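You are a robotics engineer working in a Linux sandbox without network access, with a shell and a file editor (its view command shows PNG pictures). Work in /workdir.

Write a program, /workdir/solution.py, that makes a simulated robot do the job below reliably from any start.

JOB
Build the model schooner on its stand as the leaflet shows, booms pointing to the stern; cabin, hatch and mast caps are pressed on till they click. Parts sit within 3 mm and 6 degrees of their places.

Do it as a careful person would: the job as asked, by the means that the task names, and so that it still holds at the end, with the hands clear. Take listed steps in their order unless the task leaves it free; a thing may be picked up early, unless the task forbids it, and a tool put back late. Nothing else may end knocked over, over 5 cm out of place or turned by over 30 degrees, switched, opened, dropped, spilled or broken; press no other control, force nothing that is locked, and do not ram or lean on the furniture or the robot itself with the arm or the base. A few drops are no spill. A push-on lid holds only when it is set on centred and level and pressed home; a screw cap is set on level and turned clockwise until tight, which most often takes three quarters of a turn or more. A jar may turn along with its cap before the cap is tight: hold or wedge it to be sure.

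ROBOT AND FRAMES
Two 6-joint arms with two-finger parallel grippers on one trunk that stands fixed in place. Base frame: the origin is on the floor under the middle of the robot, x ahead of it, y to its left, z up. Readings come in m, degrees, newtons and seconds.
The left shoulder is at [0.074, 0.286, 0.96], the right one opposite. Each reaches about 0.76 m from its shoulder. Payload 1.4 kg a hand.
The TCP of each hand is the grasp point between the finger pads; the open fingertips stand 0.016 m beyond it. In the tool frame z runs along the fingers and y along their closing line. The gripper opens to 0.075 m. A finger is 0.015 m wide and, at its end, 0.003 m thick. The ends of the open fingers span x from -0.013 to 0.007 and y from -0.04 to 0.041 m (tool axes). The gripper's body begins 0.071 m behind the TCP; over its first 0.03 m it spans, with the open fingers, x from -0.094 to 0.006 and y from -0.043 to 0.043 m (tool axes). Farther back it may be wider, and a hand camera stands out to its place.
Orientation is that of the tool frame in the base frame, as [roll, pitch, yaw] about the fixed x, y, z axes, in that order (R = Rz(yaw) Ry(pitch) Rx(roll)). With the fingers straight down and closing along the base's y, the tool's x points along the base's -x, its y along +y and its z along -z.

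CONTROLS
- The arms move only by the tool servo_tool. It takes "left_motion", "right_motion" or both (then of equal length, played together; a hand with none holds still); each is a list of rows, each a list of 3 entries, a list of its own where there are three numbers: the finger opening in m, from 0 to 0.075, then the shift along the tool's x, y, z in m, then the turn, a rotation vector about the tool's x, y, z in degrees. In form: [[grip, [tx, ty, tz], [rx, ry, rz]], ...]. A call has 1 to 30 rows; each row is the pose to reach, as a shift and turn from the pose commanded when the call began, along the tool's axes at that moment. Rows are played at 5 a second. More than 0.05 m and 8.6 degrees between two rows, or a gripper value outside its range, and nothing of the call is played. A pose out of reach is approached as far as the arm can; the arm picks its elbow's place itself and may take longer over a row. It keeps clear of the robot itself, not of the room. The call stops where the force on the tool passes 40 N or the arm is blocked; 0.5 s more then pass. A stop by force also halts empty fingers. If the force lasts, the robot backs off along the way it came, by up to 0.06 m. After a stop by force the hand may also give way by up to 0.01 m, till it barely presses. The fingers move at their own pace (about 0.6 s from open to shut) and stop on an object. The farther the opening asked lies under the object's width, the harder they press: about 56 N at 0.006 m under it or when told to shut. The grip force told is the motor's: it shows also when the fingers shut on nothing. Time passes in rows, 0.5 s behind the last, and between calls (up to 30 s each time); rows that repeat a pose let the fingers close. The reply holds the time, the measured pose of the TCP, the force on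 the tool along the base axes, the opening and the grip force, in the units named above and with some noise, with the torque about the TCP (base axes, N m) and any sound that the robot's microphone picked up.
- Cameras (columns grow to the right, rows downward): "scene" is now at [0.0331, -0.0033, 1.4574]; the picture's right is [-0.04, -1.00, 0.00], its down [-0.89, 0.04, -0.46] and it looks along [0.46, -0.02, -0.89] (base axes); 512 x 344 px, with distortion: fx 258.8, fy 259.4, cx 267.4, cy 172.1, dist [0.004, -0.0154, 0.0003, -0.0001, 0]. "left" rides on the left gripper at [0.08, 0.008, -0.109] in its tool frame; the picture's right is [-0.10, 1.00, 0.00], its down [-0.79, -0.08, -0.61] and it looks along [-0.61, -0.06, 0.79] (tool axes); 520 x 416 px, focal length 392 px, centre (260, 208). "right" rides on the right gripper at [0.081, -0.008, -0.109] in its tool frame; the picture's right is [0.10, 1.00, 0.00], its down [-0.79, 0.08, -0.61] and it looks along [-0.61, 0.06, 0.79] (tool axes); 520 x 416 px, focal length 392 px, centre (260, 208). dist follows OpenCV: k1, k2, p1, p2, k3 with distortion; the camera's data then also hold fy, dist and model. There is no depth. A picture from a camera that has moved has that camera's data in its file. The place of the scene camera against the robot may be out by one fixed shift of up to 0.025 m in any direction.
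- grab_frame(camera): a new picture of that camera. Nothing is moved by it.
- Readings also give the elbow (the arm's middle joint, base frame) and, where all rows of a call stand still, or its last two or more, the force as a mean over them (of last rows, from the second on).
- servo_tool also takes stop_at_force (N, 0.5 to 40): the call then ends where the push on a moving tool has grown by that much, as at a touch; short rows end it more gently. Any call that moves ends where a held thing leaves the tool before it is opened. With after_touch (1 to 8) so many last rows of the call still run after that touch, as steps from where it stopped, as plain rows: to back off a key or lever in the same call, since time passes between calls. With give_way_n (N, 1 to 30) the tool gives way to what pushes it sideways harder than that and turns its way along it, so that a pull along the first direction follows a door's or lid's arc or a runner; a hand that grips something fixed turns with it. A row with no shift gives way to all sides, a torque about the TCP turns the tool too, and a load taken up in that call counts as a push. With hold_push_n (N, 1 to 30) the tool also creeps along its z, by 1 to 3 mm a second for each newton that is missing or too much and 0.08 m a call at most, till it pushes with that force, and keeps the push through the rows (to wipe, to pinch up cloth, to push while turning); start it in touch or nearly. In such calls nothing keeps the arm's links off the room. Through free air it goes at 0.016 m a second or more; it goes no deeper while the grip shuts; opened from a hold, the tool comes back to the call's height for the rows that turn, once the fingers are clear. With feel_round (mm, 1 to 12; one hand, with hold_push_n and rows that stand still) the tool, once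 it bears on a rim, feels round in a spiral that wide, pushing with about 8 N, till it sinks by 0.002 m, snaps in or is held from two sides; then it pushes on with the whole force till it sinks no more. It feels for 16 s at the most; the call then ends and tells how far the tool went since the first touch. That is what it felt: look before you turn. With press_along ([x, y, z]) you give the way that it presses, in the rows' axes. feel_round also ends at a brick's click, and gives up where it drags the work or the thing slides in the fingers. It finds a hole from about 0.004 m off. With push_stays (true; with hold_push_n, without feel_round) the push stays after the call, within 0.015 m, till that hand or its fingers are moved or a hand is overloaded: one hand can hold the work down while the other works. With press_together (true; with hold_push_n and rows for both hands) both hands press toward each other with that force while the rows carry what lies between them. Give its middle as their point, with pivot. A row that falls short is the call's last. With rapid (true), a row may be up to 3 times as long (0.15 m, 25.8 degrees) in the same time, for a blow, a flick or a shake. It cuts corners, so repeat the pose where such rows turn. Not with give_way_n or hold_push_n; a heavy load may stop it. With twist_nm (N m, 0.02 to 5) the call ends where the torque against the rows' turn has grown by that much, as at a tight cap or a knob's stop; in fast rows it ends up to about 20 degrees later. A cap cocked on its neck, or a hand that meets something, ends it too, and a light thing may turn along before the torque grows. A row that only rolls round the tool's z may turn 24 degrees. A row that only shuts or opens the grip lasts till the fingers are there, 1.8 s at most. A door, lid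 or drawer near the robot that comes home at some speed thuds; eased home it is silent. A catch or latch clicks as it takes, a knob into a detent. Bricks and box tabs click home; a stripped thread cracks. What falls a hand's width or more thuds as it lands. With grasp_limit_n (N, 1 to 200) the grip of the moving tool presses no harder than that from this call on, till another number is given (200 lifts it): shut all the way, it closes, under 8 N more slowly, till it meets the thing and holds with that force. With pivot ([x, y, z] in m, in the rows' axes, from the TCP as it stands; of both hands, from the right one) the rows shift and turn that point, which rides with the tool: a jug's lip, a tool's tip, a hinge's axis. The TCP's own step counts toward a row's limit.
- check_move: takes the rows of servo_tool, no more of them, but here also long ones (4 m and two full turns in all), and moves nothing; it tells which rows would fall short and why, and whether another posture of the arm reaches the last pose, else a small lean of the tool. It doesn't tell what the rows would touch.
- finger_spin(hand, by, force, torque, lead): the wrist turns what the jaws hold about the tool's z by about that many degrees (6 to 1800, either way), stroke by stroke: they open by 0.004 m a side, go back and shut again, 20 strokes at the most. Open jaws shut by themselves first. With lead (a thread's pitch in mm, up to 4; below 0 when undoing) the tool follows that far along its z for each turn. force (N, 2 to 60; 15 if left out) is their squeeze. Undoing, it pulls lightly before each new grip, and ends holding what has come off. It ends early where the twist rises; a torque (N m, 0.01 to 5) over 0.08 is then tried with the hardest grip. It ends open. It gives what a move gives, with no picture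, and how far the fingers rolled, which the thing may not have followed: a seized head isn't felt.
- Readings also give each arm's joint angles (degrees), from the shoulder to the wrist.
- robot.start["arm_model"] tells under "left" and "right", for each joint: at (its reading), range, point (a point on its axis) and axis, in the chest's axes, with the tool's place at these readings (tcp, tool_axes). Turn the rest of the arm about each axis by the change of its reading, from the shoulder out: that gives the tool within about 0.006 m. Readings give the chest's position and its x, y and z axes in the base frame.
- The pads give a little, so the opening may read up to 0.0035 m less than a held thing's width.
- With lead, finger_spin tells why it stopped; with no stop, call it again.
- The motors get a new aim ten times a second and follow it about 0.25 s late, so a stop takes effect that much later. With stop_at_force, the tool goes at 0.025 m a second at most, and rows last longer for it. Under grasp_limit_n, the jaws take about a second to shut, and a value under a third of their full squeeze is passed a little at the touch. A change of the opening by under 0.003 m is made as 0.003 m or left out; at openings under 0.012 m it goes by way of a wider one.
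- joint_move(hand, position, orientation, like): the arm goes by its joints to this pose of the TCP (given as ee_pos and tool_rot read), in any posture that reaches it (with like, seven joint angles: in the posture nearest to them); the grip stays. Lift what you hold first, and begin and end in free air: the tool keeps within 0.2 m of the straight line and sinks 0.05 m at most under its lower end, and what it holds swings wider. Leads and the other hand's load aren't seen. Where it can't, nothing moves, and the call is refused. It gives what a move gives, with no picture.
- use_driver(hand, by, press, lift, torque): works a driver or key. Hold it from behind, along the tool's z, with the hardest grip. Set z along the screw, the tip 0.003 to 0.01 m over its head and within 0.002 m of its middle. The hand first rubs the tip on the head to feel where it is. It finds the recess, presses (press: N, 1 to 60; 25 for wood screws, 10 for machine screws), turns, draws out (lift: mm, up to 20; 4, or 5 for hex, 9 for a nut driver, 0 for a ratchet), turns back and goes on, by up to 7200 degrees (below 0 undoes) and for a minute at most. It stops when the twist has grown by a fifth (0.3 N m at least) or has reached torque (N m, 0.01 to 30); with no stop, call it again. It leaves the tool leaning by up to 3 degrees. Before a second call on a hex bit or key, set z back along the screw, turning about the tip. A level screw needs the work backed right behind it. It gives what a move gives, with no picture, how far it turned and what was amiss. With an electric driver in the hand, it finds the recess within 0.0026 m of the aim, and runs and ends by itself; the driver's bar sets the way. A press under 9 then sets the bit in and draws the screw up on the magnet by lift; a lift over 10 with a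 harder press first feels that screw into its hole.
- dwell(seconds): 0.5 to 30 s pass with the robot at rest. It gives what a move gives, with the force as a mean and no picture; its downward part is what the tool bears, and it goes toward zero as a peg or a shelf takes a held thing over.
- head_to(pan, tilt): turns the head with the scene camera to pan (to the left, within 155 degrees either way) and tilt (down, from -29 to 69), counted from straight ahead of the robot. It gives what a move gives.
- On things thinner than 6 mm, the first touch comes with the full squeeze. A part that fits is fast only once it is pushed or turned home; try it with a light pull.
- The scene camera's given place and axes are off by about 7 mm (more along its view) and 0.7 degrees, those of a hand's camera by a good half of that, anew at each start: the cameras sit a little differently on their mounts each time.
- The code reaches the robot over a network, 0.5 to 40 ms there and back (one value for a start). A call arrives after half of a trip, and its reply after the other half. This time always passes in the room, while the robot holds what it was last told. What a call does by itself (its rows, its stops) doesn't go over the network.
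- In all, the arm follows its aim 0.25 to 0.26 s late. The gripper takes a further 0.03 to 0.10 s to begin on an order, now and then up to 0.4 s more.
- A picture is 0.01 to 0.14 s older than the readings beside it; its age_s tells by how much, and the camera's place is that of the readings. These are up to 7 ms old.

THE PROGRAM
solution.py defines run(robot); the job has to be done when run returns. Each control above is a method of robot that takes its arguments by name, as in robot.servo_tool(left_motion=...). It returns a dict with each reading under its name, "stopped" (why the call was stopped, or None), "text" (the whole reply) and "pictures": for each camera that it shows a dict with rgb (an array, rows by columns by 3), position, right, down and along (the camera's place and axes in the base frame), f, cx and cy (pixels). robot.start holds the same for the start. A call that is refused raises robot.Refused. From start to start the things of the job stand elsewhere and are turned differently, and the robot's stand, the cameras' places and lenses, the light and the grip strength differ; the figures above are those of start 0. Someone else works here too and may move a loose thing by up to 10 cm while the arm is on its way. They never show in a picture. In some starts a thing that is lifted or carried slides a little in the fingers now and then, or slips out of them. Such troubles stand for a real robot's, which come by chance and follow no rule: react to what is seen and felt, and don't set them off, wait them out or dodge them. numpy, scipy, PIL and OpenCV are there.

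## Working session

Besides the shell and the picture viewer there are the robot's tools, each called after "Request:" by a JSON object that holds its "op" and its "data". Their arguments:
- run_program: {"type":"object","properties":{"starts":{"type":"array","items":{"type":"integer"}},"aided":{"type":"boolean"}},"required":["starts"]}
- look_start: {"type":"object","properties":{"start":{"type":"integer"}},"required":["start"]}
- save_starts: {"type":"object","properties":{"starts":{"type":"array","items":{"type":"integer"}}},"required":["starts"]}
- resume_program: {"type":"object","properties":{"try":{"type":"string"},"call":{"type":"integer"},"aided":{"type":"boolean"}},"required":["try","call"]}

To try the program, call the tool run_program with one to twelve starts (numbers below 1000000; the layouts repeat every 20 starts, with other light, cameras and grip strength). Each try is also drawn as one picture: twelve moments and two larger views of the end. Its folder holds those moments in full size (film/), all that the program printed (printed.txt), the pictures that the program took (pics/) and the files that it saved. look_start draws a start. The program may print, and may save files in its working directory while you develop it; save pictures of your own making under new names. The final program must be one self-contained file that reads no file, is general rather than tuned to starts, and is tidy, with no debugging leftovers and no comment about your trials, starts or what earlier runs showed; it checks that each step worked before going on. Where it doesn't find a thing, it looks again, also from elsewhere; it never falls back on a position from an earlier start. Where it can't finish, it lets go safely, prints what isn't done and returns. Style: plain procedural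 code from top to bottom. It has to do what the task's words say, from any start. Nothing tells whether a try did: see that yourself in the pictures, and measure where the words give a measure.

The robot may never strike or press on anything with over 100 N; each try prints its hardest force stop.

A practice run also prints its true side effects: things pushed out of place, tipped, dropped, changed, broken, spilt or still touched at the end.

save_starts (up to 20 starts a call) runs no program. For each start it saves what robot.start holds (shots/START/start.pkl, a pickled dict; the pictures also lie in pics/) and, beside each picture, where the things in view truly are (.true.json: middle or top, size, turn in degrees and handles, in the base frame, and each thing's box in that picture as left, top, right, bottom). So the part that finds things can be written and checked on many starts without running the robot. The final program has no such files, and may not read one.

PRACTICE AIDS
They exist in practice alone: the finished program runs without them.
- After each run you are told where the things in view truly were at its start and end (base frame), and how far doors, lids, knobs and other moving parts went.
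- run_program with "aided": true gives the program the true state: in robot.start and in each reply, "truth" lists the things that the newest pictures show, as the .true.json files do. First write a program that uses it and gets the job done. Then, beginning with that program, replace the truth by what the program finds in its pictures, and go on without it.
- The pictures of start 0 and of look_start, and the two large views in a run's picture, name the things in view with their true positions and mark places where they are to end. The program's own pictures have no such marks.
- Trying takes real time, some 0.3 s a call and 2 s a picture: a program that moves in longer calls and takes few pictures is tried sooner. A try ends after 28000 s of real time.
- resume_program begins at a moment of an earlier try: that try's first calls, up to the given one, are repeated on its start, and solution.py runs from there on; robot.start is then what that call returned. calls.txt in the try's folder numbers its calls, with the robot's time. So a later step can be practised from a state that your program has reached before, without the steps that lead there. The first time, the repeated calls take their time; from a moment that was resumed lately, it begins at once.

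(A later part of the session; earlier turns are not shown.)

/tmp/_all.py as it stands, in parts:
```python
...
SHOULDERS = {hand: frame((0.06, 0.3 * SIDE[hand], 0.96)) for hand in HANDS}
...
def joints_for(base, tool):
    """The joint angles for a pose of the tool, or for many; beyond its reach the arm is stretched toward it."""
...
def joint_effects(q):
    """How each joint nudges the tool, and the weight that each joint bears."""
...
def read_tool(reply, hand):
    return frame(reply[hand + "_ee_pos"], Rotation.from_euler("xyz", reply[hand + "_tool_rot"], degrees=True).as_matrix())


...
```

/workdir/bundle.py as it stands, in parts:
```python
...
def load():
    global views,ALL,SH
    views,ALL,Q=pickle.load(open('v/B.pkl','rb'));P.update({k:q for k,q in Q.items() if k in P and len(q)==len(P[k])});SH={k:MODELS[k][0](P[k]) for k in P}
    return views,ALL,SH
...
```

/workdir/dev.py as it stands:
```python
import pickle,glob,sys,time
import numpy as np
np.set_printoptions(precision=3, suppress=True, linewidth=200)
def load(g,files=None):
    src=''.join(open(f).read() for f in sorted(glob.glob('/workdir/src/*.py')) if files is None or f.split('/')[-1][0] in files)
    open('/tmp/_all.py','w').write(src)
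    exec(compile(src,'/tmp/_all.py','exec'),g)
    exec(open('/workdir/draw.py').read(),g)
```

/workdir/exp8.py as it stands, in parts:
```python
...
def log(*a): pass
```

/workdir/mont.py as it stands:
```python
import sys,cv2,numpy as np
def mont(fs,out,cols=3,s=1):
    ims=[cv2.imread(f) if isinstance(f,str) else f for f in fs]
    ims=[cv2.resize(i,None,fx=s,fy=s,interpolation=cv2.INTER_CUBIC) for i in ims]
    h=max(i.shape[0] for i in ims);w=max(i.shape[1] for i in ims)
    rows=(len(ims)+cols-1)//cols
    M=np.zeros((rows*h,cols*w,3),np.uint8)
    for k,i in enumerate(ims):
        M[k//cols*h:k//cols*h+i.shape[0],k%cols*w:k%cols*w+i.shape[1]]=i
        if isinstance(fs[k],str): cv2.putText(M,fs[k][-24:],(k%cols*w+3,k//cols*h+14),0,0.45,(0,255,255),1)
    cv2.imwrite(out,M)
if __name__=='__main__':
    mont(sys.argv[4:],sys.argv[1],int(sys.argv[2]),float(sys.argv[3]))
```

View /workdir/v/a.png

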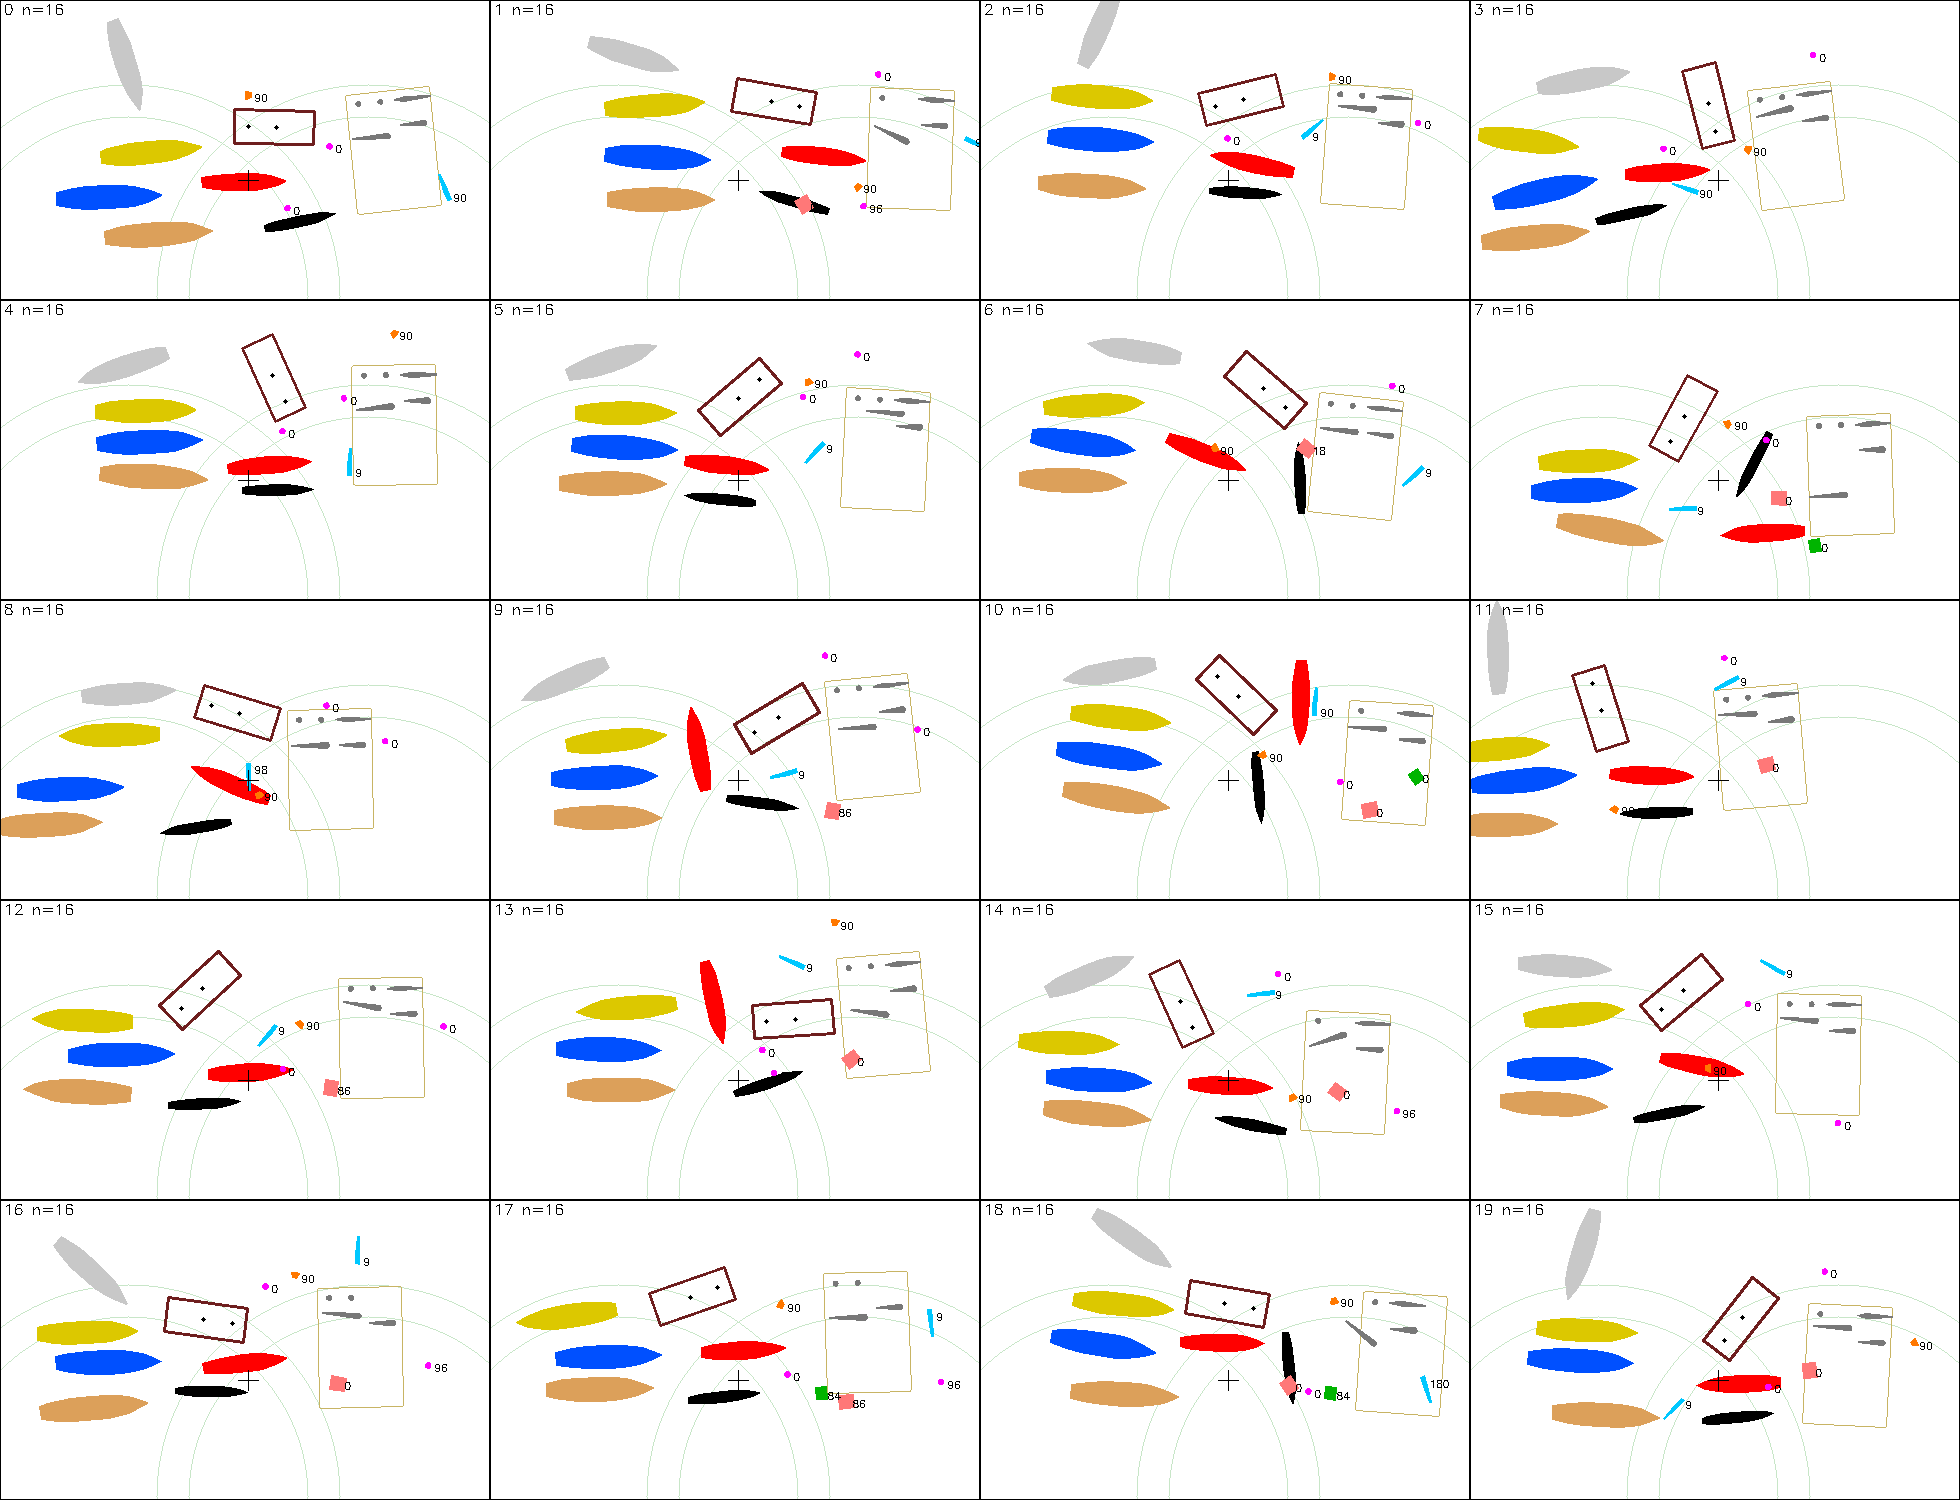

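```bash
cd /workdir; export OMP_NUM_THREADS=1 OPENBLAS_NUM_THREADS=1; cat > t31.py <<'E'
from rp import *
K=np.array([80,80,80,10,10,10.])
for s in (101,102,106,109):
    L=pickle.load(open(f'runs/011_start{s}/log.pkl','rb'));held={}
    for a,b in zip(L[1:],L[2:]):
        if a['call']!='servo_tool': continue
        h='left' if 'left_motion' in a['kw'] else 'right';r=a['reply'];rows=a['kw'][h+'_motion']
        if rows[-1][0]!=0 or len(rows)<3: continue
        q=joints_for(SHOULDERS[h],read_tool(r,h));aim=joints_for(SHOULDERS[h],b['command'][h]);J=joint_effects(q)[0]
        w=np.array([.5,.5,.5,6,1,1]);tau=(aim-q)*K
        f=(J[2]*w)@(tau*w)/((J[2]*w)@(J[2]*w))
        held.setdefault((h,round(r[h+'_width']*1000)),[]).append(round(f,1))
    print(s,{k:(len(v),float(np.median(v))) for k,v in held.items()})
E
python t31.py; grep -v "^$" runs/011_start102/printed.txt | cut -c1-170 | head -90; cat draw.py; cat fake0.py
```

```text
101 {('right', 5): (5, 0.1), ('right', 24): (1, 1.1)}
102 {('right', 12): (5, -1.4), ('left', 5): (5, 2.7), ('left', 24): (22, -1.0), ('right', 42): (41, 1.9)}
106 {('left', 42): (5, 0.3), ('right', 0): (15, 0.8), ('right', 36): (15, 0.5), ('left', 0): (12, 0.0)}
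109 {('left', 0): (4, -1.65), ('left', 5): (4, 1.5), ('left', 25): (4, -1.1), ('left', 24): (29, -0.7)}
  14   #3 lock blue p 0.79/219 s1 n4 err [0 0 0]
  19   #4 lock stand 0.71/348 s15 n8 bad helm err [-1  0  0]
  22   #5 lock keel 0.63/133 s2 n11 err [0 1 0]
  30   #6 lock red pl 0.55/156 s2 n9 bad bowspr err [0 0 0]
  35   #7 lock tray 0.74/216 s3 n9 bad helm
  44   #8 lock stand 0.66/342 s1 n6 err [-1  0  0]
  47 site [481.9  31.8] -81.80146858958881 ['cask']
  47 cask right legs 1 value 6.0 width 0.0137 tilt 39
  61   #9 hover cask BAD 0.22/30 s2 n3 bad stand err [-1  0  0]
  64   #10 near cask 0.47/30 s7 n3 err [-1  0  0]
  66   grip miss [ 0.1 -1.  -0.2 -1.8 -5.  -0.9]
  67   width 12.2 of 13.7 moved [-0.1  1.   0.2  1.8  5.   0.9]
  68   #11 lifted cask 0.45/25 s1 n3 err [0 0 0]
  83   put [-1.9  0.8  0.3  5.4  1.4 -1.2]
  86   #13 put down cask 0.74/27 s1 n10 bad large  small  bowspr err [ 1  2 -1]
  86 stand left legs 1 value 3.1 width 0.0055 tilt 35
  93   #14 hover stand 0.64/165 s4 n7 err [-1 -1  0]
  95   #15 near stand 0.58/164 s0 n7 bad helm err [-1 -1  0]
  98   grip miss [ 1.5 -0.7  3.1 -3.1 -4.5 -2. ]
 100   grip miss [-3.2  2.1  0.5  3.9  5.1  0.1]
 102   grip miss [ 0.7 -0.8 -3.9 -3.4  0.4  0.1]
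 104   width 5.3 of 5.5 moved [-1.1  6.  10.1  1.6 -8.  -0.3]
 106   #16 lifted stand 0.55/145 s5 n4 err [-1  0  0]
 118   put [-0.6  6.   5.5 15.8  6.8  8.5]
 121   #18 put down stand 0.64/174 s10 n10 bad helm err [ 0  0 -1]
 121 keel left legs 1 value 3.7 width 0.0259 tilt 14
 121   hard way 0.014 2 3
 127   #19 hover keel 0.61/78 s10 n5 bad large  err [0 1 0]
 130   #20 near keel 0.60/71 s1 n4 err [0 1 0]
 132   grip miss [ 1.  -2.6  2.3 -6.9 -5.4 -4.2]
 134   grip miss [-0.1  0.6 -1.3  7.3 -2.6  1.6]
 136   grip miss [-0.2 -1.4 -0.3 -4.4 -1.7 -0.6]
 139   width 24.1 of 25.9 moved [-1.9  4.1  5.8 13.6  9.  -1.2]
 140   #21 lifted keel 0.48/66 s7 n4 err [0 2 1]
 144   #22 over keel BAD 0.42/66 s0 stand 0.79/79 s3 n9 err [-1  3  2]
 155   #23 watch keel BAD 0.49/101 s5 stand 0.62/84 s3 n2 err [0 2 2]
 157   run in [1.2 1.5]
 159   run in [2.4 4.4]
 161   run in [1.  0.5]
 161   #24 left keel BAD 0.46/67 s0 stand 0.79/78 s3 n8 err [-1  2  2]
 161   #25 right keel 0.51/103 s9 stand 0.71/84 s1 n2 err [-1  1 -1]
 161   seen [2.3 3.5]
 164   run in [0.9 5.2]
 166   run in [0.9 1.3]
 168   run in [0.5 3.7]
 168   #26 left keel BAD 0.38/67 s4 stand 0.82/71 s2 n9 err [-1  2 -1]
 168   #27 right keel 0.53/105 s0 stand 0.71/84 s0 n2 err [-1  2 -1]
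 168   seen [1.4 4.2]
 170   run in [1.3 2.2]
 172   run in [2.8 3.2]
 175   run in [1.8 3.6]
 175   #28 left keel BAD 0.38/67 s5 stand 0.76/63 s2 n9 err [-1  1 -1]
 175   #29 right keel 0.52/106 s0 stand 0.72/84 s0 n2 err [-1  1 -1]
 175   seen [3.1 3.8]
 177   entered [ 2.9 -1.1]
 180   run in [1.8 3.9]
 182   run in [0.3 2.2]
 182   #30 left keel BAD 0.29/66 s7 stand 0.81/67 s1 n8 err [-1  2 -1]
 182   #31 right keel 0.45/105 s4 stand 0.72/84 s0 n2 err [-1  2 -1]
 182   seen [1.3 2.2]
 184   run in [0.8 1.1]
 187   run in [1.5 2.7]
 189   run in [0.5 5.8]
 189   #32 left keel BAD 0.30/66 s4 stand 0.83/63 s0 n9 err [-1  1 -1]
 189   #33 right keel 0.45/103 s3 stand 0.70/84 s0 n2 err [-1  1 -1]
 189   seen [0.6 6.3]
 191   entered [ 0.2 -7.9]
 193   down [ 0.4 49.6] 0.04879999999999999
 195   down [ 0.5 24.3] 0.023799999999999988
 198   down [0.6 0.6] -0.0012000000000000136
 198   down [0.2 0.5] -0.002
 201   #34 after left keel BAD 0.54/44 s0 stand 0.70/159 s3 n5 err [ 0  0 -1]
 201   #35 after right keel unseen stand 0.69/84 s1 n1 err [ 0  0 -1]
 201   result [ 0.5 -0.7  0.6 -0.  -0.  -0. ]
 201   hard way 0.014 54 3
 208 red plank right legs 1 value 6.5 width 0.0427 tilt 17
 208   hard way 0.014 2 3
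 223   #36 hover red pl 0.57/88 s3 n2 err [ 0 -1  0]
 225   #37 near red pl 0.57/82 s6 n2 err [ 0 -1  0]
 228   grip miss [-0.6 -1.2 -0.9 -4.8  3.5  4.5]
 230   grip miss [-1.8 -1.  -0.5 -1.2  3.4 -0.8]
 232   grip miss [ 1.   0.6  1.4  2.5 -2.6 -0.5]
 234   width 41.5 of 42.7 moved [ -3.5  -2.7   7.9 -10.1  14.5  -2.6]
 236   #38 lifted red pl 0.57/62 s4 n2 err [ 0 -1  0]
 246   #39 over red pl 0.70/61 s0 stand 0.95/34 s12 n2 err [ 1 -1 -6]
 246   hard way 0.014 6 4
 255   #40 watch red pl 0.60/104 s10 stand 0.71/80 s10 n3 err [ 1 -1 -3]
 258   run in [3.2 2.1]
 260   run in [1.5 2.7]
 262   run in [0.2 5.4]
def overlay(view,things,s=2,crop=None,label='',flip=None):
    im=view.rgb[...,::-1].astype(np.float32)
    x0,y0,x1,y1=crop if crop is not None else (0,0,*view.size)
    x0,y0=max(0,int(x0)),max(0,int(y0));im=im[y0:int(y1),x0:int(x1)]
    im=(255*np.clip(im/max(np.percentile(im,99.5),1),0,1)**.8).astype(np.uint8)
    im=cv2.resize(im,None,fx=s,fy=s,interpolation=cv2.INTER_CUBIC)
    for k,(shape,pose) in enumerate(things):
        e=visible_edges(shape,pose,view)
        for p in ((e.pixels-(x0,y0)+.5)*s-.5):
            cv2.circle(im,(int(p[0]*8),int(p[1]*8)),8,[(0,255,0),(255,0,255),(255,255,0),(0,0,255)][k%4],-1,cv2.LINE_AA,3)
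    if (view.size[0]==520 if flip is None else flip): im=np.ascontiguousarray(im[::-1,::-1])
    cv2.putText(im,label,(3,12),0,.42,(0,255,255),1)
    return im
def around(view,shape,pose,half):
    c=np.clip(project(view,carry(pose,shape.centre)),half,view.size-half)
    return (c[0]-half,c[1]-half,c[0]+half,c[1]+half)
import sys,pickle,json,glob,numpy as np,os
import solution as S
from scipy.spatial.transform import Rotation
class Fake:
    class Refused(Exception):pass
    def __init__(s,n):
        s.start=pickle.load(open(f'shots/{n}/start.pkl','rb'));s.start['truth']=json.load(open(glob.glob(f'shots/{n}/pics/*scene*.true.json')[0]))['things']
        s.T={h:S.read_tool(s.start,h) for h in S.HANDS};s.w={h:.075 for h in S.HANDS};s.t=0;s.n=0;s.p=0
        s.m={h:S.inverse(s.T[h])@S.make_view(s.start['pictures'][h]).pose for h in S.HANDS}
    def reply(s):
        r=dict(stopped=None,text='');s.n+=1;s.t+=.5
        for h in S.HANDS: r.update({h+'_ee_pos':s.T[h][:3,3],h+'_tool_rot':Rotation.from_matrix(s.T[h][:3,:3]).as_euler('xyz',degrees=True),h+'_width':s.w[h]})
        return r
    def servo_tool(s,**k):
        for h in S.HANDS:
            if h+'_motion' in k:
                last=np.eye(4)
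                for g,t,r in k[h+'_motion']:
                    T=S.frame(t,S.turn(np.radians(r)));d=S.step_between(last,T);last=T;s.t+=.2
                    assert S.norm(d[:3])<.05 and S.norm(d[3:])<np.radians(8.6),d
                s.T[h]=s.T[h]@T;s.w[h]=g
        return s.reply()
    def joint_move(s,hand,position,orientation): s.T[hand]=S.frame(position,Rotation.from_euler('xyz',orientation,degrees=True).as_matrix());return s.reply()
    def head_to(s,**k):return s.reply()
    def dwell(s,**k):return s.reply()
    def grab_frame(s,camera):
        p=dict(s.start['pictures'][camera]);s.p+=1
        if camera!='scene':
            C=s.T[camera]@s.m[camera];p.update(position=C[:3,3],right=C[:3,0],down=C[:3,1],along=C[:3,2])
        return dict(pictures={camera:p},truth=s.start['truth'])
f=Fake(int(sys.argv[1]));os.chdir('/tmp');S.run(f);print(f.t,f.n,f.p)
```

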